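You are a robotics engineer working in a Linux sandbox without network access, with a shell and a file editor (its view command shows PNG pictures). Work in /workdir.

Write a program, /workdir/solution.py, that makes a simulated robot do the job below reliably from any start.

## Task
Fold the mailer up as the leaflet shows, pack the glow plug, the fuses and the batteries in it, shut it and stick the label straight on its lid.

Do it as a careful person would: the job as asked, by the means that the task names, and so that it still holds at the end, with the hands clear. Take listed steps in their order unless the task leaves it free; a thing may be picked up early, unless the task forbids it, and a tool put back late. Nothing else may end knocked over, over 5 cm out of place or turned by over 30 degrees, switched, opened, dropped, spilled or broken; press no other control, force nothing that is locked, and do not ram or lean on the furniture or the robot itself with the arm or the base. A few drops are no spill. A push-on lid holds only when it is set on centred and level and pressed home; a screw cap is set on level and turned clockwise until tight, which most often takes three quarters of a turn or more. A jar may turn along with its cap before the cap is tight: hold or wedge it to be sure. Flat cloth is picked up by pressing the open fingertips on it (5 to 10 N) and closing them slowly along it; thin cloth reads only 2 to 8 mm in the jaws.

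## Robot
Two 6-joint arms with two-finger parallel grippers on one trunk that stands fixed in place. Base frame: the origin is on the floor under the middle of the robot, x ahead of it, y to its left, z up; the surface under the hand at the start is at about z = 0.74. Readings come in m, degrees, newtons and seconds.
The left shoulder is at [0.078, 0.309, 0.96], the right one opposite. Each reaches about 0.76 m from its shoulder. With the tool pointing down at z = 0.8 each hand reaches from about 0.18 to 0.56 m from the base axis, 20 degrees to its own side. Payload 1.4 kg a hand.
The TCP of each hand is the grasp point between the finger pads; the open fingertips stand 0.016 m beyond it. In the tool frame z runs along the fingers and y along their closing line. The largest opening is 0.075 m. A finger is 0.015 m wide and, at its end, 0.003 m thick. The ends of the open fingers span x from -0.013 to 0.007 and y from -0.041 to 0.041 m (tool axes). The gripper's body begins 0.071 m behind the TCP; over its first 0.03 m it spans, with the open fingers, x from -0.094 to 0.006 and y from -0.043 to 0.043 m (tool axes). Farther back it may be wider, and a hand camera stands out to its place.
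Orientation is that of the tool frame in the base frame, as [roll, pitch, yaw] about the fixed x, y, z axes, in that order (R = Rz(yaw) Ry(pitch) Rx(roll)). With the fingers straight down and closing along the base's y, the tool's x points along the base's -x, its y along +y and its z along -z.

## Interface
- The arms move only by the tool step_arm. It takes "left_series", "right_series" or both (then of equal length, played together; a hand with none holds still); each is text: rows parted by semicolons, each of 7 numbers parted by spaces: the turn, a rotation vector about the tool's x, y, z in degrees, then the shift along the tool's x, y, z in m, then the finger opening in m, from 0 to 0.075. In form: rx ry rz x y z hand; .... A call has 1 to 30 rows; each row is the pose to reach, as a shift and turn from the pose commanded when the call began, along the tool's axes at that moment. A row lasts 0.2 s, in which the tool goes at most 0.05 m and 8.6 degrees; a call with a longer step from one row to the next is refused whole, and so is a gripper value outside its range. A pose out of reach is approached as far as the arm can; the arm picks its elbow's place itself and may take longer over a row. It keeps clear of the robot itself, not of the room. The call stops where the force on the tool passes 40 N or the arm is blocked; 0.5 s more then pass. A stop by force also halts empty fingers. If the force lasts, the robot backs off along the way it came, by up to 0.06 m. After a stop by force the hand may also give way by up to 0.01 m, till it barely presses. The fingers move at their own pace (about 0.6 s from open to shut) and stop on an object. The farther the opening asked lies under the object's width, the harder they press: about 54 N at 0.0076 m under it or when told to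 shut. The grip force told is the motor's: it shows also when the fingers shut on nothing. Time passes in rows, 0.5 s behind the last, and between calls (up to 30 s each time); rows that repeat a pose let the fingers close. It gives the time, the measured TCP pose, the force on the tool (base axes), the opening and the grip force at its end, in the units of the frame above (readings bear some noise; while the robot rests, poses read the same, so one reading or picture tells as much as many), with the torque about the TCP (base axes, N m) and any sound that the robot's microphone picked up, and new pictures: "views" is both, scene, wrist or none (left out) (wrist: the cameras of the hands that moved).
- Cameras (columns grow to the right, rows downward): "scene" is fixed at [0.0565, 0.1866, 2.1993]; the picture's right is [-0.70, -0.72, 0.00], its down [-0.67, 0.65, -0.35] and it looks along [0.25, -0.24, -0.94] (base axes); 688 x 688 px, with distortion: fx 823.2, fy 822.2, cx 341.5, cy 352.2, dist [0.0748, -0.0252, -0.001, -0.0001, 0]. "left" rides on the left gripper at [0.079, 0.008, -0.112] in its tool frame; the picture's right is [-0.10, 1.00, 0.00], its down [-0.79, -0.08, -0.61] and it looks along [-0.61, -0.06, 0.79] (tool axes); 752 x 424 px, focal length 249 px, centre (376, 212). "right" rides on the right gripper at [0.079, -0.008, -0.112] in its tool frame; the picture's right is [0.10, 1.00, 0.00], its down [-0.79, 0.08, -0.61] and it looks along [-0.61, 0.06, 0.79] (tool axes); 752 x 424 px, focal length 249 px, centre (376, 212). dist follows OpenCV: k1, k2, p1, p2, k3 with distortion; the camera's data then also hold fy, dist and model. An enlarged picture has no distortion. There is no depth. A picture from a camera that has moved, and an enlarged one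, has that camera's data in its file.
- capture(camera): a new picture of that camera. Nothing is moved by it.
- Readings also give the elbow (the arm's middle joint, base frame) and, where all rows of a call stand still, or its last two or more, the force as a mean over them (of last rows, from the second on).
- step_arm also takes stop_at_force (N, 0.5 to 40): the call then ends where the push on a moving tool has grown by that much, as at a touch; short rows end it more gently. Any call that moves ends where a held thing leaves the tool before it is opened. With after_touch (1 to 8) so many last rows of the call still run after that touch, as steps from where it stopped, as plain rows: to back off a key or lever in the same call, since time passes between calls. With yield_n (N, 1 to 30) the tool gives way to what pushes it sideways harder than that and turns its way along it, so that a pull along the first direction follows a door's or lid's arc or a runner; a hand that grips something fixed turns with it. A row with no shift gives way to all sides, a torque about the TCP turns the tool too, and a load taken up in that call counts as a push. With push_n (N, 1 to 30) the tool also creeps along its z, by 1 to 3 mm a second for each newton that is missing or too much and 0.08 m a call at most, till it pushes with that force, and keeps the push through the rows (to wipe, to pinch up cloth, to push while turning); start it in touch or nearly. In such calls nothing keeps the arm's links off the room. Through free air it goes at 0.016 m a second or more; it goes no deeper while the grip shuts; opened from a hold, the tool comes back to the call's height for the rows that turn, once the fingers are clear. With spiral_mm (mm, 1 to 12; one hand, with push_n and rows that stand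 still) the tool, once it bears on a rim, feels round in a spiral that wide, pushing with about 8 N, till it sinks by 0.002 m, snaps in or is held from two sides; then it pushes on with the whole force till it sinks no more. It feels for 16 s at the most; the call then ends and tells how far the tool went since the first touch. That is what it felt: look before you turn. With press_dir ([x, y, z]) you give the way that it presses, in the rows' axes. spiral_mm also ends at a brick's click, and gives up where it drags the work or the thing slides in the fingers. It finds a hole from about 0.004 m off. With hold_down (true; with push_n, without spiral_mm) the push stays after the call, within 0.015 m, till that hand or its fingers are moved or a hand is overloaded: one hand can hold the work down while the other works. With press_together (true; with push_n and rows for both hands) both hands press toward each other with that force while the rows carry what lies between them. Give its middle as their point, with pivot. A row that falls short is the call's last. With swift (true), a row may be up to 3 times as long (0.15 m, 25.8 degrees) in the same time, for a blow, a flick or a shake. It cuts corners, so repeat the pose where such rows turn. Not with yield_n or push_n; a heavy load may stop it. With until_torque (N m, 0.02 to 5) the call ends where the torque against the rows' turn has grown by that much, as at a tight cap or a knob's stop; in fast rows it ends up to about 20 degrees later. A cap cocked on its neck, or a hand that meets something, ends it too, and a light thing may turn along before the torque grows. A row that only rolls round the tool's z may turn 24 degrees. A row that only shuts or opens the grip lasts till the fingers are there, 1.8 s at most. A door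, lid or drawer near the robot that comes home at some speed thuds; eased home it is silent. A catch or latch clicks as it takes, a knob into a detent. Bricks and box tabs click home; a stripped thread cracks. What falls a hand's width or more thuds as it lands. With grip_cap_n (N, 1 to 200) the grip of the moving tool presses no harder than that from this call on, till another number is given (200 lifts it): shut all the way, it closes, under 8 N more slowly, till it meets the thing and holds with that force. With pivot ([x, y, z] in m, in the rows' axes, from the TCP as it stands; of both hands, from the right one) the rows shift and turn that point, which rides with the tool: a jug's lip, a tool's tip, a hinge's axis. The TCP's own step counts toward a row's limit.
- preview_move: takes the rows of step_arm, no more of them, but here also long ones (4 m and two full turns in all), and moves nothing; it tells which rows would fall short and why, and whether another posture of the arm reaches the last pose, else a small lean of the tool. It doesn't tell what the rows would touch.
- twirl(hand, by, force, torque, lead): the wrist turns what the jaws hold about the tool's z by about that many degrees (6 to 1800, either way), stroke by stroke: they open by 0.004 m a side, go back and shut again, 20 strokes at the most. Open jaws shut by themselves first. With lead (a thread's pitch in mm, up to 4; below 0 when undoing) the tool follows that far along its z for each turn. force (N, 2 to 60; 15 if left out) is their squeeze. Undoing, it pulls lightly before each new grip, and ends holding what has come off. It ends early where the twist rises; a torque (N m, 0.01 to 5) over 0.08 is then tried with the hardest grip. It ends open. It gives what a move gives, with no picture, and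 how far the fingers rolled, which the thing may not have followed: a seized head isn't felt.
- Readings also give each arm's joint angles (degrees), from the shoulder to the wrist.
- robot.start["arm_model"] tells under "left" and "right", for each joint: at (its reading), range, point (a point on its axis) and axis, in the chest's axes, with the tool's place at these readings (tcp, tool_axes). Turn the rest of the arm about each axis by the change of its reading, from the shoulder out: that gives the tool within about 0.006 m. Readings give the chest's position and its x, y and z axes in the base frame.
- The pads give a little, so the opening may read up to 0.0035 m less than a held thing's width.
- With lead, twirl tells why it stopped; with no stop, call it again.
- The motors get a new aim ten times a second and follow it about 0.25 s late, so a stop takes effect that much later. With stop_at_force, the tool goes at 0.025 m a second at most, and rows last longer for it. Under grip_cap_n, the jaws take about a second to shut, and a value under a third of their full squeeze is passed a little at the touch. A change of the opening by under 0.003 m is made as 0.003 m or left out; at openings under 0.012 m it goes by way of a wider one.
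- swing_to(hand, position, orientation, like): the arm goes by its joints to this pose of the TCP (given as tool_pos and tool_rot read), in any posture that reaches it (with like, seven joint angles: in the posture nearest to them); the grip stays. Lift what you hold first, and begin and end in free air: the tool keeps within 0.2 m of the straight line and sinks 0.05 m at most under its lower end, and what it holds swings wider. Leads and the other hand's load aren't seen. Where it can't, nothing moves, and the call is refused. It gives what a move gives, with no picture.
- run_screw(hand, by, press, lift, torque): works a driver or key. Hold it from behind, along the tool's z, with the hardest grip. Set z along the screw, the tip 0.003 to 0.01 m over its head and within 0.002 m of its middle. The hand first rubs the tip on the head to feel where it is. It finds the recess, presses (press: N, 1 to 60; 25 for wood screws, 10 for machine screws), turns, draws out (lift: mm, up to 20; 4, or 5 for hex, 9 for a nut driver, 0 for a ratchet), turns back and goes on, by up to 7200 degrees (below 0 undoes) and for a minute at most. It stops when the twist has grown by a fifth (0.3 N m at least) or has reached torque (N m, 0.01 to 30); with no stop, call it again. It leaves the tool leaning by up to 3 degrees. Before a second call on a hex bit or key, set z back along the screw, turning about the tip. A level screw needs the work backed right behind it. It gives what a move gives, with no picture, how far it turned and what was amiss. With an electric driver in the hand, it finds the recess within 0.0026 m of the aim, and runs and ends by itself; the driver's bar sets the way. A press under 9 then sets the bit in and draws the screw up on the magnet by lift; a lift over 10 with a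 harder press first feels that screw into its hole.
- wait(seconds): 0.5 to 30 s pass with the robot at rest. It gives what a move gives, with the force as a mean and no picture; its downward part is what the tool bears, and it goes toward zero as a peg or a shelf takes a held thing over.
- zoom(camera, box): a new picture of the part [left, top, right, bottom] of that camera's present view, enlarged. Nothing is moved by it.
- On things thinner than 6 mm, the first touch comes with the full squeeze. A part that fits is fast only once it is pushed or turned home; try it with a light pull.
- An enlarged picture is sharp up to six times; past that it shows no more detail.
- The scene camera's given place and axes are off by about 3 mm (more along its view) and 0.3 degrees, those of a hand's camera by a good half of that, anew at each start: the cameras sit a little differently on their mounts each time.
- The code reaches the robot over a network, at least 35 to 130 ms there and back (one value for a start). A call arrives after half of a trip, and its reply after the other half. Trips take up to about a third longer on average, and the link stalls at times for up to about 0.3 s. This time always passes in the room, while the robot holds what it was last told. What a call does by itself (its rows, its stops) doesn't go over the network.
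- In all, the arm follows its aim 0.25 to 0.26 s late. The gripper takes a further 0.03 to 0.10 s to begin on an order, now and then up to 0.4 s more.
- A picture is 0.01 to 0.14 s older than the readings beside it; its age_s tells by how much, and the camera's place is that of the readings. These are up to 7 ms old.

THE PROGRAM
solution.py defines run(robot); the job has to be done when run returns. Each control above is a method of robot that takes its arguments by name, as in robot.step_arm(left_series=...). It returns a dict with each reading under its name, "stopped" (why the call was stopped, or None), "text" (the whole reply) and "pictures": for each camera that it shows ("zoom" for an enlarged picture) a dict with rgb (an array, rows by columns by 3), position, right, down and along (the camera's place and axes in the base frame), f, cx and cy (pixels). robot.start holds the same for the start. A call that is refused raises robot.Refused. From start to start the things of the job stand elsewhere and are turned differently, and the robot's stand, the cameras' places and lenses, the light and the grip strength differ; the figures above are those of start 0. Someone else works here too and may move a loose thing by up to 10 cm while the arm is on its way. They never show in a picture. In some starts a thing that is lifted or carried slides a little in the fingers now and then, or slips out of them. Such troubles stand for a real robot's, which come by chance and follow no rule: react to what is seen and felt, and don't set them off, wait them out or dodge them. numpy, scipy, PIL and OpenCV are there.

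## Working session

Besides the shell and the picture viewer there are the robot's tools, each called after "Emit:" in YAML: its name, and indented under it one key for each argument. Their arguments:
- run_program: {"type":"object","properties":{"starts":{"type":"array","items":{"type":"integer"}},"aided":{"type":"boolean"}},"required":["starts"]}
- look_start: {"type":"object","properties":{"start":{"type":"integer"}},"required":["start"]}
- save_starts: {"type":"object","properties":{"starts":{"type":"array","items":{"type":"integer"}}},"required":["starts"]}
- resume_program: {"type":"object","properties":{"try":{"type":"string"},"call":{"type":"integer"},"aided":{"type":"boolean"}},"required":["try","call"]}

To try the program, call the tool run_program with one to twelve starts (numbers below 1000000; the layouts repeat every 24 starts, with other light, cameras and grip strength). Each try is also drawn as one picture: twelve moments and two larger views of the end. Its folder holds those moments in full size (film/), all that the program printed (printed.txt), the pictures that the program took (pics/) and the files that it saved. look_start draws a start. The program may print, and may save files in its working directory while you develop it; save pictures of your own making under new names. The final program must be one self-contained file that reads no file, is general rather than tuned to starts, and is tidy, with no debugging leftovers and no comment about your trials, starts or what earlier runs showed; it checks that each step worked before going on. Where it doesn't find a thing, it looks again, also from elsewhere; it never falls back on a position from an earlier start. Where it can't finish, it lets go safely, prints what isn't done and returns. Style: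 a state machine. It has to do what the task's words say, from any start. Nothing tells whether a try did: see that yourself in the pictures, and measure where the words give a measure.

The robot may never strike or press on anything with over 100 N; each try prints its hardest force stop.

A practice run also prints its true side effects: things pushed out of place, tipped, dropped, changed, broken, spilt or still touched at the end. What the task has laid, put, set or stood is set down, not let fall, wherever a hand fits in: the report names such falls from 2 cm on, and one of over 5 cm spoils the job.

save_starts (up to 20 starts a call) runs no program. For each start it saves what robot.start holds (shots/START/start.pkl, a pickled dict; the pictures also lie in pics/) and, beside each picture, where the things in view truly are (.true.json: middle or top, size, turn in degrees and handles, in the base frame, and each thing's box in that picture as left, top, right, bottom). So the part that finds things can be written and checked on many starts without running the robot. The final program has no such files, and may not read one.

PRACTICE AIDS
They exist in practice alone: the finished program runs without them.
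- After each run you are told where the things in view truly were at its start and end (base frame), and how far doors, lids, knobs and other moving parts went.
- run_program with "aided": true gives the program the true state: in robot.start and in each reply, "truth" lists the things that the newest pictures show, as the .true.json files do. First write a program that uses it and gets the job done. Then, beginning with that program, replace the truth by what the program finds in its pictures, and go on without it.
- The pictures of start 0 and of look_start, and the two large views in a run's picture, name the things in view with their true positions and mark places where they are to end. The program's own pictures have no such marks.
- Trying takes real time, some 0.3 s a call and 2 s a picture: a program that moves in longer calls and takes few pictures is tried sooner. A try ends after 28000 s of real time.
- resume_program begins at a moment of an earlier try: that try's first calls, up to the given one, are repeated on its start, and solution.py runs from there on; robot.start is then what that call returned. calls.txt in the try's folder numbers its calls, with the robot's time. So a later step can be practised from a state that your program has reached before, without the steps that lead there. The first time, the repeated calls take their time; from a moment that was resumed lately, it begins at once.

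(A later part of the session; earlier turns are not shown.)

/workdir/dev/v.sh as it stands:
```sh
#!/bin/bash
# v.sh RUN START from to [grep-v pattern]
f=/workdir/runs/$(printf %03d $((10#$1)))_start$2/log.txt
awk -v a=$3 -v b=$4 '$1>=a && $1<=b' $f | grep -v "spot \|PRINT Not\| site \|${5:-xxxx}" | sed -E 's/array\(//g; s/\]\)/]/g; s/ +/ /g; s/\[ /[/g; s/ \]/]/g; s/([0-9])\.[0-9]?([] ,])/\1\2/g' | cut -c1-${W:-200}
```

```bash
cd /workdir; F="see.* ok \|^ *[0-9.]* *!\|hauling\|landed\|tracks\|hauled\|dragged\| move \[\|recover\|stroke\|dwell\|hold \|touch\|clamped\|prise\|pinched"; W=150 dev/v.sh 75 24 440 900 "$F" | awk '!s[substr($0,5,45)]++' | head -36;echo; W=150 dev/v.sh 75 30 440 900 "$F" | awk '!s[substr($0,5,45)]++' | head -36
```

```text
446 -- move_mailer | fr=67(69) @422,60,-90 @436,50,-92 t0 c299
476 -- fold_ears | fr=71(69) ba=58(56) fl=11 LB=79(78) Lwi=0(55) @421,62,-89 @437,50,-92 t0 c315
501 -- fold_ears | LF=88(88) @421,61,-90 @437,50,-92 t0 c331
518 -- roll_sides | Rto=12(16) Lwi=0(55) @420,60,-90 @438,50,-92 t0 c343
539 -- roll_sides | Rou=36 Lwi=0(55) @420,60,-90 @438,50,-92 t0 c356
572 curled r [86 1 44] aim [87 -0 46] F [0 -1 2] w 34 | RF=90 RB=90 Rou=90 Rto=99 Rin=43 LF=80 LB=71 Lwi=55 @439,49,-92 t0
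573 rolled r [82 3 23] aim [84 -0 16] F [1 -2 6] w 29 | fr=86 RF=90 RB=90 Rou=90 Rto=99 Rin=59 LF=80 LB=70 Lwi=55 @439,49,-92 t0
576 squeezed r [89 5 23] aim [82 3 20] F [5 -3 2] w 9 | RF=90 RB=90 Rou=90 Rto=76 Rin=104 LF=79 LB=70 Lwi=55 @440,48,-91 t0
579 TEXT heard: click, click
579 regripped 8 r [92 6 24] aim [89 5 23] F [0 1 0] w 9 | RF=90 RB=90 Rou=90 Rto=80 Rin=101 LF=79 LB=70 Lwi=55 @440,48,-91 t0
581 slid r [92 4 22] aim [89 5 21] F [-0 -2 26] w 9 | RF=90 RB=90 Rou=90 Rto=80 Rin=101 LF=79 LB=69 Lwi=55 @440,48,-91 t0
585 up r [86 13 84] aim [92 4 80] F [0 -0 0] w 31 | RF=90 RB=90 Rou=90 Rto=80 Rin=100 LF=79 LB=69 Lwi=55 @440,48,-91 t0
586 -- roll_sides | fr=87 ba=89 RB=90(90) Rou=90(90) Rto=88(80) Rin=92(100) LF=88(78) LB=76(69) Lwi=0(55) @423,57,-89 @439,47,-91 t0 c381
610 -- roll_sides | Rto=88(80) Rin=92(99) Lto=13(16) @422,60,-89 @441,50,-91 t0 c393
630 -- roll_sides | Rto=88(81) LB=70 Lou=5 Lwi=0(55) @428,64,-89 @441,55,-91 t0 c407
652 -- roll_sides | li=-3(-1) Rin=92(85) LF=85(78) Lwi=0(55) @408,-44,-94 @419,-50,-96 t0 c423
677 -- roll_sides | Rin=92(85) Lto=19 Lin=5(-1) Lwi=0(55) @407,-41,-94 @421,-49,-96 t0 c436
697 see56 lr FAIL 177/336 d0,0,0 Rto=88(94) Rin=92(86) LF=83(78) Lou=50() Lto=39() Lin=40() Lwi=0(55)
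697 TROUBLE roll_sides the mailer is not to be seen
733 TEXT right hand OOR: row 2 (row 2: the arm would meet the robot's body; short by 0.011 m and 2 degrees) rows 2 in 1.1
745 see59 lr FAIL 412/230 d0,0,0 li=-5(-1) fl=8(10) Rto=88(94) Rin=92(86) Lou=7() Lto=14() Lin=0() Lwi=0(55)
760 RESYNC right 12 [6 -0 1]
775 PRINT Stopped: bending the left outer to 70 degrees: it does not succeed

442 -- move_mailer | fr=72(74) ba=68(69) fl=42 @397,142,-90 @404,142,-90 t0 c347
469 -- fold_ears | ba=57(56) fl=13 RB=77(78) @396,139,-91 @405,142,-90 t0 c363
494 -- fold_ears | RF=88(88) @396,140,-91 @405,142,-90 t0 c379
521 -- fold_ears | LB=82(82) @395,140,-91 @405,142,-90 t0 c395
545 -- fold_ears | LF=84(85) @396,139,-90 @406,142,-90 t0 c411
563 -- roll_sides | fr=66(67) Rto=11(9) @399,139,-90 @406,142,-90 t0 c423
583 -- roll_sides | Rou=37 @400,140,-90 @406,142,-90 t0 c436
603 -- move_mailer | @401,201,-90 @409,202,-90 t0 c448
644 curled r [89 0 42] aim [87 -0 46] F [2 -1 2] w 34 | RF=90 RB=90 Rou=90 Rto=99 Rin=59 LF=83 LB=81 @416,202,-90 t0
646 rolled r [78 1 28] aim [84 0 16] F [3 -2 6] w 27 | RF=90 RB=90 Rou=90 Rto=98 Rin=61 LF=83 LB=81 @416,202,-90 t0
649 squeezed r [84 3 28] aim [78 1 20] F [7 -4 2] w 9 | RF=90 RB=90 Rou=90 Rto=72 Rin=108 LF=81 LB=79 @417,203,-90 t0
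652 regripped 8 r [88 5 28] aim [84 3 28] F [-1 1 0] w 9 | RF=90 RB=90 Rou=90 Rto=78 Rin=102 LF=80 LB=78 @417,202,-90 t0
653 TEXT heard: click, click
653 slid r [85 1 14] aim [84 3 26] F [0 -1 20] w 9 | RF=90 RB=90 Rou=90 Rto=81 Rin=99 LF=80 LB=78 @417,202,-90 t0
657 up r [85 7 79] aim [85 1 80] F [0 -0 -1] w 31 | RF=90 RB=90 Rou=90 Rto=81 Rin=98 LF=80 LB=78 @417,202,-90 t0
658 -- roll_sides | fr=88 ba=87 RB=90(90) Rou=90(90) Rto=88(81) Rin=92(98) @407,201,-90 @417,202,-90 t0 c479
677 -- roll_sides | fl=10 Rto=88(81) Lto=9(-0) Lin=-5(-0) @414,209,-93 @426,211,-94 t0 c491
693 -- roll_sides | Rto=88(81) LF=79 Lto=10(1) @424,226,-96 @434,233,-96 t0 c503
710 -- roll_sides | Rto=88(82) Lto=9(0) @437,252,-100 @446,255,-100 t0 c516
710 drag batteries [415 512] [365 522] [104]
730 -- move_carton | Lto=9(0) @437,252,-100 @446,255,-100 t0 c529
738 STOPPED stopped in row 2 (right hand): the arm was blocked (hand on something outside); the commanded pose is now the measured one
738 TROUBLE roll_sides stopped in row 2 (right hand): the arm was blocked (hand on something outside); the commanded pose is now the measured one
761 PRINT The hands are not clear: the left hand cannot reach its place
```

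```bash
cd /workdir; W=190 dev/v.sh 75 30 659 694 "see.* ok " | cut -d'|' -f1,2 | sed -E 's/(RF|RB|Rou|Rto|Rin|LF|LB)=[0-9()]+ //g'; echo; W=220 dev/v.sh 75 24 446 477 "see.* ok "| sed -E 's/(RF|RB|Rou|Rto|Rin|LF)=[0-9()]+ //g'; W=220 dev/v.sh 75 24 587 653 "see.* ok " | sed -E 's/(RF|RB|Rou|Rto|Rin|LF|LB|Lwi)=[0-9()]+ //g'
```

```text
668 hold r [82 -16 63] aim [89 -12 65] F [4 -0 15] | fr=88 @419,208,-90 t0
670 touch left outer [-2 5 -0] F [-10 4 2]
670 !card 1 row 7 l:left wing 9
673 stroke 19/17 off 12 push 2 out 0 l [-151 12 71] aim [-161 5 75] F [-1 0 -2] w 44 | @425,210,-94 t7
677 -- roll_sides | fl=10 Lto=9(-0) Lin=-5(-0) @414,209,-93 @426,211,-94 t0 c491
684 hold r [82 -16 66] aim [89 -12 65] F [5 -0 18] | fr=88 @427,217,-94 t0
687 touch left outer [28 5 3] F [-3 4 3]
687 !card -1 row 3 l:left wing 10
689 stroke 19/17 off 13 push 2 out 0 l [-135 9 76] aim [-147 5 82] F [-2 -0 -3] w 43 | Lou=-6 @433,226,-96 t18
693 -- roll_sides | Lto=10(1) @424,226,-96 @434,233,-96 t0 c503

446 -- move_mailer | fr=67(69) @422,60,-90 @436,50,-92 t0 c299
461 hold r [37 -5 7] aim [35 -2 6] F [1 -5 21] | fr=69 ba=68 LB=20 Lwi=55 @436,50,-92 t0
463 touch left back ear [0 -2 -4] F [-1 4 -1]
465 stroke 80/60 off 22 push 1 out 0 l [-107 16 24] aim [-113 41 33] F [-1 1 -2] | fr=69 ba=64 LB=71 @436,50,-92 t0
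466 stroke 102/100 off 12 push 0 out -1 l [-87 22 30] aim [-89 32 36] F [-0 2 -3] | fr=69 ba=52 LB=95 @436,50,-92 t0
467 stroke 122/125 off 6 push 0 out -2 l [-77 40 32] aim [-73 37 34] F [-1 -0 -2] | fr=69 ba=52 LB=116 Lwi=55 @437,50,-92 t0
469 stroke 150/150 off 2 push 1 out -0 l [-61 47 32] aim [-61 46 31] F [-2 -3 1] | fr=69 ba=52 LB=138 Lwi=55 @437,50,-92 t0
472 dwell l [-62 47 32] aim [-61 46 31] F [-1 -3 2] | fr=69 ba=52 LB=138 Lwi=55 @437,50,-92 t0
476 -- fold_ears | fr=71(69) ba=58(56) fl=11 LB=79(78) Lwi=0(55) @421,62,-89 @437,50,-92 t0 c315
600 hold r [87 -13 65] aim [89 -12 65] F [5 -1 17] | fr=88 @440,49,-91 t0
603 touch left outer [1 -3 -3] F [-9 -4 1]
603 !card 0 row 8 l:left wing 9
605 stroke 16/17 off 4 push 2 out 0 l [-156 -2 67] aim [-157 -3 72] F [-1 0 -1] w 44 | Lou=12 Lto=40 Lin=15 @440,49,-91 t0
610 -- roll_sides | Lto=13(16) @422,60,-89 @441,50,-91 t0 c393
617 hold r [85 -15 64] aim [89 -12 65] F [7 -1 18] | fr=88 ba=88 @441,54,-90 t0
620 touch left outer [-0 2 1] F [-4 2 -0]
623 stroke 71/70 off 6 push 1 out 0 l [-100 -4 98] aim [-101 -0 102] F [-0 -1 -1] | fr=88 @441,55,-90 t0
626 dwell l [-99 -4 99] aim [-101 -0 102] F [-0 0 -2] | fr=88 @441,55,-90 t0
630 -- roll_sides | Lou=5 @428,64,-89 @441,55,-91 t0 c407
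639 hold r [82 -22 57] aim [89 -12 65] F [2 1 12] | fr=88 ba=88 @441,53,-90 t0
642 touch left outer [6 -0 4] F [-1 2 0]
644 stroke 74/70 off 8 push 1 out 0 l [-93 -3 93] aim [-99 -0 101] F [-1 -1 -0] | fr=88 ba=88 Lto=27 @406,-39,-104 t0
648 dwell l [-93 -1 95] aim [-99 -0 101] F [-1 -0 -1] | fr=88 ba=88 Lto=27 @406,-39,-104 t0
652 -- roll_sides | li=-3(-1) @408,-44,-94 @419,-50,-96 t0 c423
```

```bash
cd /workdir; F="see.* ok \|^ *[0-9.]* *!\|hauling\|landed\|tracks\|hauled\|dragged\| move \[\|stroke\|dwell\|hold \|touch\|clamped\|prise\|pinched"; W=170 dev/v.sh 75 32 600 1010 "$F" | sed -E 's/(RF|RB|Rou|Rto|Rin|LF|LB|Lwi)=[0-9()]+ //g' | awk '!s[substr($0,5,45)]++' | tail -32 | head -26; W=200 dev/v.sh 75 24 395 462 "see.* ok \|stroke" | cut -c1-200 | tail -14
```

```text
604 curled l [-87 -9 36] aim [-87 -0 46] F [-0 -3 3] w 34 | Lou=90 Lto=99 Lin=47 @413,147,-89 t0
605 rolled l [-82 -6 16] aim [-84 -0 16] F [-1 -6 13] w 30 | Lou=90 Lto=99 Lin=59 @413,147,-89 t0
608 squeezed l [-89 -5 16] aim [-82 -6 16] F [-4 -4 5] w 9 | Lou=90 Lto=76 Lin=105 @413,147,-89 t0
611 TEXT heard: click, click
611 regripped 8 l [-92 -8 12] aim [-89 -5 16] F [-0 -2 2] w 9 | Lou=90 Lto=80 Lin=101 @413,147,-89 t0
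613 slid l [-91 -11 5] aim [-89 -5 14] F [0 0 19] w 9 | Lou=90 Lto=80 Lin=100 @413,147,-89 t0
617 up l [-95 -2 79] aim [-91 -11 80] F [-0 -0 -1] w 31 | Lou=90 Lto=80 Lin=99 @413,148,-89 t0
618 -- roll_sides | ba=90 fl=37 Lou=90(90) Lto=88(80) Lin=92(99) @407,146,-88 @413,148,-89 t0 c410
644 -- move_mailer | fl=37(19) Lto=88(80) @424,0,-90 @427,5,-89 t0 c424
656 -- pack > move_carton | fl=37(19) Lto=88(80) @424,0,-90 @427,5,-89 t0 c431
656 drag glow plug [311 460] [311 412] [88]
672 -- move_carton | fl=37(19) Lto=88(80) @424,0,-90 @427,5,-89 t0 c444
686 gripped glow plug 21 [0 1 -5]
686 -- pack > pack | Lto=88(80) @424,0,-90 @427,5,-89 t0 c455
701 set l [0 -3 12] aim [-0 1 12] F [0 -1 5] w 21 | fr=91 ba=90 Lou=90 Lin=99 @427,5,-89 t0
704 -- set_carton_in > check_packing | fl=35(19) Lto=88(80) Lin=92(99) @421,2,-89 @425,5,-89 t0 c468
705 inside [np.True_, np.False_, np.False_] ([6, 2, 3], np.float64(0.2509035955339723))
715 pushed l [14 -3 17] aim [6 -15 8] F [-0 -0 6] | fr=90 ba=90 Lto=80 Lin=99 @422,5,-89 t0
717 -- check_packing > check_packing | fl=23 Lto=88(80) Lin=92(99) @421,3,-90 @417,7,-89 t0 c481
718 inside [np.False_, np.False_, np.False_] ([4, -27, 1], np.float64(-3.789010459913481))
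718 -- check_packing | fl=40 Lto=88(80) Lin=92(99) @416,5,-89 @417,7,-89 t0 c486
741 TROUBLE pack the glow plug cannot be found
741 -- pack > recover | fl=40(19) @416,5,-89 @417,7,-89 t0 c506
749 -- recover > check_packing | Lto=88(80) Lin=92(99) @416,4,-89 @417,7,-89 t0 c517
759 -- check_packing | fl=20 Lto=88(80) Lin=92(99) @415,4,-89 @417,7,-89 t0 c522
781 -- pack > recover | @415,4,-89 @417,7,-89 t0 c542
404 dwell l [-61 56 36] aim [-61 51 32] F [-3 -2 1] | fr=70 ba=69 RF=90 RB=80 LB=20 Lwi=99 @452,41,-101 t0
408 -- fold_ears | ba=68(69) fl=38 LB=18 Lwi=0(55) @437,52,-99 @452,41,-101 t0 c280
408 move [437 52] -99 -> [420 60] -90.0
440 pinched r [13 -63 32] aim [18 -67 31] F [3 -1 1] w 2 | fr=70 ba=69 RF=90 RB=80 LB=20 @451,42,-101 t0
442 hauling lag [5] r [15 -75 33] aim [19 -79 31] F [-3 1 0] w 2 | fr=69 ba=68 RF=90 RB=80 LB=20 @441,49,-93 t0
443 hauling lag [2] r [17 -79 33] aim [22 -84 31] F [-2 2 -1] w 2 | fr=69 ba=68 RF=90 RB=80 LB=20 @436,50,-92 t0
446 -- move_mailer | fr=67(69) @422,60,-90 @436,50,-92 t0 c299
461 hold r [37 -5 7] aim [35 -2 6] F [1 -5 21] | fr=69 ba=68 RF=90 RB=80 LB=20 Lwi=55 @436,50,-92 t0
```

```bash
cd /workdir; wc -l src/*; cat src/38_moves.py
```

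```text
   122 src/00_geom.py
   277 src/10_arm.py
    99 src/20_model.py
   315 src/30_vision.py
   131 src/35_things.py
   361 src/38_moves.py
   492 src/40_skills.py
   233 src/45_goods.py
   148 src/50_plan.py
   321 src/60_job.py
  2499 total


# ---------------------------------------------------------------- where fingers meet the card

CARD = 2 * HALF
WALL = 61       # the height of a double wall
LID = 60.5      # the height of the shut lid
ELASTIC = 16    # a crease bent by less than this springs back all the way
WALLS = ('front', 'back')
SIDES = {1: 'right', -1: 'left'}
KEPT = 0.55     # the share of a deep bend that stays
MIDDLE = pose([0, 40, 0])       # the flat mailer turns in the least room about this point
LIFTED = 6      # from this angle on, fingers get under a panel's edge
UPRIGHT = 64    # a wall, an ear or a wing that stays at this angle is folded


def on_edge(panel, angles, x, R, overlap):
    """Shut fingers that bear on a panel's free edge from outside and reach past it by the overlap."""
    F, away = panel_frames(angles)[panel], AWAY[panel]
    edge = away * (OUTLINE[panel] @ away[:2]).max() + abs(np.cross(away, UP)) * x
    along, normal = F[:3, :3] @ away, F[:3, 2]
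    inward = -R[:, 1] * np.sign(R[:, 1] @ away)
    face = unit(np.cross(np.cross(away, UP), inward))
    face = unit(face * -np.sign(face @ R[:, 2]) + 0.17 * inward)
    tip = apply(F, edge - UP * HALF) - overlap * (face if face @ normal > 0 else along)
    return pose(tip - 3 * inward, R)


def on_face(panel, angles, spot, R):
    """Shut fingers that bear on a panel's outer face, with their tips behind a spot on it."""
    F = panel_frames(angles)[panel]
    points = SHUT_FINGERS @ R.T @ F[:3, :3] + [*spot, 0]
    depth = points[outside(OUTLINE[panel], points) < 0, 2].max() + HALF
    return pose(apply(F, [*spot, -depth]), R)


class Bend:
    """The way of a hand that bends a crease.

    place(angles) gives the hand's pose. panel is the one that it pushes: across, and inward to its crease.
    give tells how far other creases yield meanwhile.
    """

    def __init__(self, angles, crease, panel, place, push, inward=0.0, give=None):
        self.rest, self.crease, self.panel, self.place = dict(angles), crease, panel, place
        self.push, self.inward, self.give = push, inward, give or {}
        self.start = angles[crease]
        self.shift, self.outward, self.easing = np.zeros(3), 0.0, (45, 75)

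    def load(self, angle):
        return np.clip((angle - self.start) / ELASTIC, 0, 1)

    def angles(self, angle):
        given = {name: self.rest[name] + give * self.load(angle) for name, give in self.give.items()}
        return {**self.rest, **given, self.crease: angle}

    def pose(self, angle):
        return shifted(self.place(self.angles(angle)), self.shift)

    def opening(self, angle):
        return 0

    def directions(self, angle):
        """Along the pushed panel, away from its crease, and across it."""
        F = panel_frames(self.angles(angle))[self.panel]
        return F[:3, :3] @ AWAY[self.panel], F[:3, 2]

    def aside(self, angle):
        """The level direction in which the fingers come off the card."""
        along, across = self.directions(angle)
        upright_crease = self.panel.endswith(('ear', 'wing'))
        return heading(bearing(-across)) if upright_crease else AWAY[self.panel]

    def force(self, angle):
        along, across = self.directions(angle)
        return across * self.push * self.load(angle) + along * (self.outward - np.interp(angle, self.easing, [self.inward, 0]))

    def left_at(self, angle):
        """The angle that the crease keeps after it was bent to this one."""
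        return max(self.start, KEPT * angle - np.interp(angle, [20, 130], [8, 0]))

    def outcome(self, angle):
        """The angles that all creases concerned keep."""
        given = {name: self.rest[name] + max(0, give - ELASTIC) for name, give in self.give.items()}
        return {**given, self.crease: self.left_at(angle)}


def room_under(panel, angles, R):
    """How far fingers can reach past a panel's edge before they meet the table."""
    return max(0, on_edge(panel, angles, 0, R, 0)[2, 3] - standing(R, 0, 0)[2, 3])


def edge_bend(angles, crease, panel, x, R, overlap, push, inward, give=None):
    """A bend by a free edge, with as much of the overlap as there is room for."""
    overlap = min(overlap, room_under(panel, angles, R) / -R[2, 2])
    return Bend(angles, crease, panel, lambda bent: on_edge(panel, bent, x, R, overlap), push, inward, give)


class Prise(Bend):
    """Lifts a flat panel with one hand: one finger bears on the card behind the crease, and the other grips the edge."""

    def __init__(self, angles, panel, x, camera):
        super().__init__(angles, panel, panel, None, 0)
        away = AWAY[panel]
        edge = away * (OUTLINE[panel] @ away[:2]).max() + [x, 0, HALF]
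        self.first, self.width = pose(edge + away * (5 - OPEN / 2), attitude(camera, (bearing(away), 2.2))), OPEN

    def pose(self, angle):
        away = AWAY[self.panel]
        pivot = self.first[:3, 3] - away * (self.width / 2 + 1.5) + UP * HALF
        R = turn(np.cross(away, UP) * (angle - self.start) / 1.1)
        return pose(pivot - R @ pivot, R) @ self.first

    def opening(self, angle):
        return OPEN


class Lift(Bend):
    """Lifts a flat side: the pad of an open finger bears on its edge from outside, and rises."""

    def __init__(self, angles, side):
        super().__init__(angles, side + ' outer', side + ' inner', None, 2.5, 9.5, {side + ' top': 30, side + ' inner': 16})
        self.easing, self.sign = (2, 25), AWAY[self.panel][0]

    def pose(self, angle):
        T = on_edge(self.panel, self.angles(angle), 0, leaning(0, 7, self.sign), 0)
        return shifted(T, self.shift - T[:3, 1] * np.sign(T[0, 1]) * self.sign * (3 + self.opening(angle) / 2))

    def opening(self, angle):
        return 44


def leaning(forward, outward, sign):
    """With the lid away from the robot: a hand that leans back from the lid, and out to the side of that sign."""
    return attitude(-90, (-90, forward), (90 - 90 * sign, outward))


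def ear_bend(angles, ear):
    sign = AWAY[ear][0]

    def place(bent):
        angle = bent[ear]
        if 'front' in ear:
            R = leaning(np.interp(angle, [0, 150], [5, 25]), np.interp(angle, [0, 150], [20, 10]), sign)
            return on_face(ear, bent, (sign * 128, -84), R)
        R = leaning(np.interp(angle, [15, 85, 150], [0, 38, 45]), np.interp(angle, [70, 150], [45, 12]), sign)
        return on_face(ear, bent, (sign * 125, 80), R)

    return Bend(angles, ear, ear, place, 1.8)


def wing_bend(angles, wing):
    sign = AWAY[wing][0]

    def place(bent):
        angle = bent[wing]
        bent['lid'] += 3 * cos(angle) * min(1, (angle - angles[wing]) / ELASTIC)
        return on_face(wing, bent, (sign * 116, 174), leaning(np.interp(angle, [15, 85, 155], [0, 35, 48]), 50, sign))

    return Bend(angles, wing, wing, place, 1.0)


def on_base(sign):
    return standing(leaning(32, 12, sign), sign * 35, -2, CARD)


def on_wall(sign):
    return standing(leaning(28, 35, sign), sign * 89, -12, WALL)


def on_front(angles, camera, x, lean):
    """Fingers astride the front wall."""
    R = attitude(camera, (camera, lean), (-90, 90 - min(angles['front'], 90)))
    return pose(apply(panel_frames(angles)['front'], [x * cos(camera), -88, 0]), R)


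def on_corner(angles, sign, lean, opening, panel):
    """Fingers astride the flap's crease, with the front one on the flap or the back one on the lid."""
    R = attitude(90 - 90 * sign, (90 - 90 * sign, 18), (-90, lean))
    way = 1 if panel == 'flap' else -1
    spot = apply(panel_frames(angles)[panel], (sign * 15, 224.3 + 30 * way, -HALF))
    return pose(spot + R[:, 1] * np.sign(R[1, 1]) * way * opening / 2 - R[:, 2] * 2, R)


def on_flap(angles, sign):
    """Fingers that take the flap by its faces."""
    R = attitude(90 - 90 * sign, (90 - 90 * sign, 20), (-90, angles['back'] + angles['lid'] + angles['flap'] - 90))
    return pose(apply(panel_frames(angles)['flap'], (sign * 25, 236, 0)), R)


def between(stages, step=12):
    """Rows of numbers that lead from each stage to the next, without the first."""
    stages = np.array(stages, float)
    return [a + t * (b - a) for a, b in zip(stages, stages[1:])
            for t in np.linspace(0, 1, int(abs(b - a).max() / step) + 2)[1:]]


def on_ears(angles, sign, reach=35):
    """Open fingers whose slanting edges lie across the ears at one side, this far out: their pose and opening."""
    frames, side = panel_frames(angles), SIDES[sign]
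    x, y = sign * (90 + reach), np.interp(reach, [28, 52.5], [111, 97])
    front, back = apply(frames[side + ' front ear'], (x, -y, 0)), apply(frames[side + ' back ear'], (x, y, 0))
    R = attitude(90 + 90 * sign, (90 - 90 * sign, 50))
    return pose((front + back) / 2 + R @ [14, 0, 8], R), back[1] - front[1] - 9


def double_wall(sign):
    """The angles of a side that is rolled in."""
    return {SIDES[sign] + part: angle for part, angle in ((' outer', 90), (' top', 88), (' inner', 92), (' front ear', 90), (' back ear', 90))}


class Roll(Bend):
    """Raises a side wall and rolls its inner wall down: first with shut fingers, then between the two.

    Its angle is the outer wall's up to 90, and goes on with the turn of the inner wall.
    """

    def __init__(self, angles, side):
        super().__init__(angles, side + ' outer', side + ' inner', None, 1.7, 1.0)
        self.top, self.sign = side + ' top', AWAY[self.panel][0]
        turned = angles[self.top] + angles[self.panel]
        self.begun = 105 + turned if turned > 65 else 0      # the angle to which an earlier roll has left it
        self.room = min(36, (room_under(self.panel, angles, leaning(28, 37, self.sign)) - 4) / cos(40))

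    def angles(self, angle):
        turned = max(self.rest[self.top] + self.rest[self.panel] + 15 * self.load(angle), angle - 90)
        top = min(turned * 0.72, 105)
        return {**self.rest, self.crease: min(angle, 90), self.top: top, self.panel: turned - top}

    def grasp(self, angle):
        """The hand's pose and opening."""
        if angle < self.begun:
            T, opening = self.grasp(self.begun)
            frames = [panel_frames(self.angles(stage))[self.crease] for stage in (angle, self.begun)]
            return frames[0] @ inv(frames[1]) @ T, opening
        lean = np.interp(angle, [90, 180, 240], [30, 13, -7])
        R = leaning(31, lean, self.sign)
        outward = R[:, 1] * np.sign(R[0, 1]) * self.sign
        upper = on_edge(self.panel, self.angles(angle), 0, R, np.interp(angle, [45, 90, 220, 250], [self.room, 36, 36, 10]))
        upper = shifted(upper, -outward * np.interp(angle, [150, 225], [0, 3]))
        wall = 93.2 + HALF + np.interp(angle, [135, 190, 245], [30, 16, 4])
        opening = 72 if angle < 135 else np.clip((wall - self.sign * upper[0, 3]) / cos(lean), 14, 72)
        return shifted(upper, outward * opening / 2), opening

    def pose(self, angle):
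        return self.grasp(angle)[0]

    def opening(self, angle):
        return self.grasp(angle)[1]

    def force(self, angle):
        along, across = self.directions(angle)
        wall = -AWAY[self.panel] * np.interp(angle, [200, 270], [0, 2])
        push = np.interp(angle, [60, 120, 160, 220, 240], [self.push, 3, 5.5, 5.5, 1]) * self.load(angle)
        return across * push + along * np.interp(angle, [45, 90, 220, 240], [-1, 0, 0, 2]) + wall

    def outcome(self, angle):
        return double_wall(self.sign)


def has_handle(angles):
    """Whether the mailer can be taken by its front wall."""
    return angles['front'] > 45 > angles['lid']


def flat_spots(angles):
    """Where fingertips can bear on the mailer to drag it."""
    if angles['lid'] > 45:
        return [(0, 0, LID)]
    spots = {'base': (0, 0), 'lid': (0, 168), 'left inner': (-186, 0), 'right inner': (186, 0), 'flap': (0, 248), 'front': (0, -84)}
    frames = panel_frames(angles)
    return [(*spot, CARD) for panel, spot in spots.items() if apply(frames[panel], (*spot, 0))[2] < 9]


# ---------------------------------------------------------------- the order of the folds

class Move:
    """A bend up to a goal, by the right hand (sign 1) or the left one (-1), and where the other hand holds the mailer.

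    keys are poses that the hands pass, each with its hand's sign.
    """

    def __init__(self, sign, bend, goal, held=None, holding='press'):
        self.sign, self.bend, self.goal, self.held, self.holding = sign, bend, goal, held, holding
        self.name = 'bending the %s to %d degrees' % (bend.crease, goal)
        poses = [bend.pose(angle) for angle in np.linspace(bend.start, goal, 4)]
        beside = shifted(poses[0], bend.aside(bend.start) * (12 + bend.opening(bend.start) / 2))
        self.keys = [(sign, T) for T in poses + [beside, shifted(beside, UP * 80)]]
        self.keys += [] if held is None else [(-sign, held), (-sign, raised(held, 85))]


def raised(T, height):
    return shifted(T, UP * max(0, height - T[2, 3]))


def wall_move(angles, side):
    """The next move that stands the back and the front wall up, with the lid to the left (side 1) or the right (-1)."""
    x, camera = -35 * side, 90 + 90 * side
    if any(angles[name] > 40 for name in PANELS if name.endswith('ear')):
        return None
    if angles['back'] < 30 and angles['flap'] < LIFTED:
        return Move(-side, Prise(angles, 'flap', x, camera), 42)
    if angles['front'] < LIFTED:
        return Move(side, Prise(angles, 'front', x, camera), 42)
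    if angles['back'] < 60 and angles['front'] < 45:
        bend = edge_bend(angles, 'back', 'flap', 1.5 * x, attitude(camera, (90, 35)), 22, 1.3, 0.7, {'lid': 12, 'flap': 4})
        return Move(-side, bend, 131, standing(attitude(camera, (-90, 50)), 0, -35, CARD))
    if angles['front'] < 55:
        lean, y = (35, 35) if angles['back'] < 30 else (10, 13)
        bend = edge_bend(angles, 'front', 'front', x, attitude(camera, (-90, 45)), 16, 5, 2)
        return Move(side, bend, 142, standing(attitude(camera, (90, lean)), x, y, CARD))
    return None


def rolled(angles, sign):
    return sum(angles[SIDES[sign] + part] for part in (' outer', ' top', ' inner')) > 255


def ear_move(angles):
    """The next move that folds an ear in, with the lid away from the robot."""
    for sign, side in SIDES.items():
        for ear in (side + ' back ear', side + ' front ear'):
            if angles[ear] < UPRIGHT and angles[side + ' outer'] < 25:
                return Move(sign, ear_bend(angles, ear), 150, on_wall(-sign) if rolled(angles, -sign) else on_base(-sign))
    return None


def side_move(angles):
    """The next move that raises a side and rolls it into a double wall."""
    for sign, side in SIDES.items():
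        if rolled(angles, sign):
            continue
        outer, top, inner = (side + part for part in (' outer', ' top', ' inner'))
        room = room_under(inner, angles, leaning(0, 0, sign))
        held = on_wall(-sign) if rolled(angles, -sign) else on_base(-sign)
        if room < 4:
            return Move(sign, Lift(angles, side), 17, held)
        if room < 55 and angles[outer] < 45:
            bend = edge_bend(angles, outer, inner, 0, leaning(0, 25, sign), min(room - 2, 14), 1.7, 2, {top: 12, inner: 16})
            return Move(sign, bend, 70, held)
        if rolled(angles, -sign):
            return Move(sign, Roll(angles, side), 250, held)
        return Move(sign, Roll(angles, side), 250, on_ears(angles, -sign)[0], 'clamp')
    return None


def wing_move(angles):
    """The next move that folds a wing of the lid, while the other hand pinches the front wall."""
    for sign, side in SIDES.items():
        if angles[side + ' wing'] < UPRIGHT:
            return Move(sign, wing_bend(angles, side + ' wing'), 168, on_front(angles, 90 + 90 * sign, 40, 25), 'pinch')
    return None


def rehearse(angles, next_move):
    """All moves that follow from these angles, and the angles in the end."""
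    moves = []
    while move := next_move(angles):
        moves.append(move)
        angles = {**angles, **move.bend.outcome(move.goal)}
    return moves, angles
```

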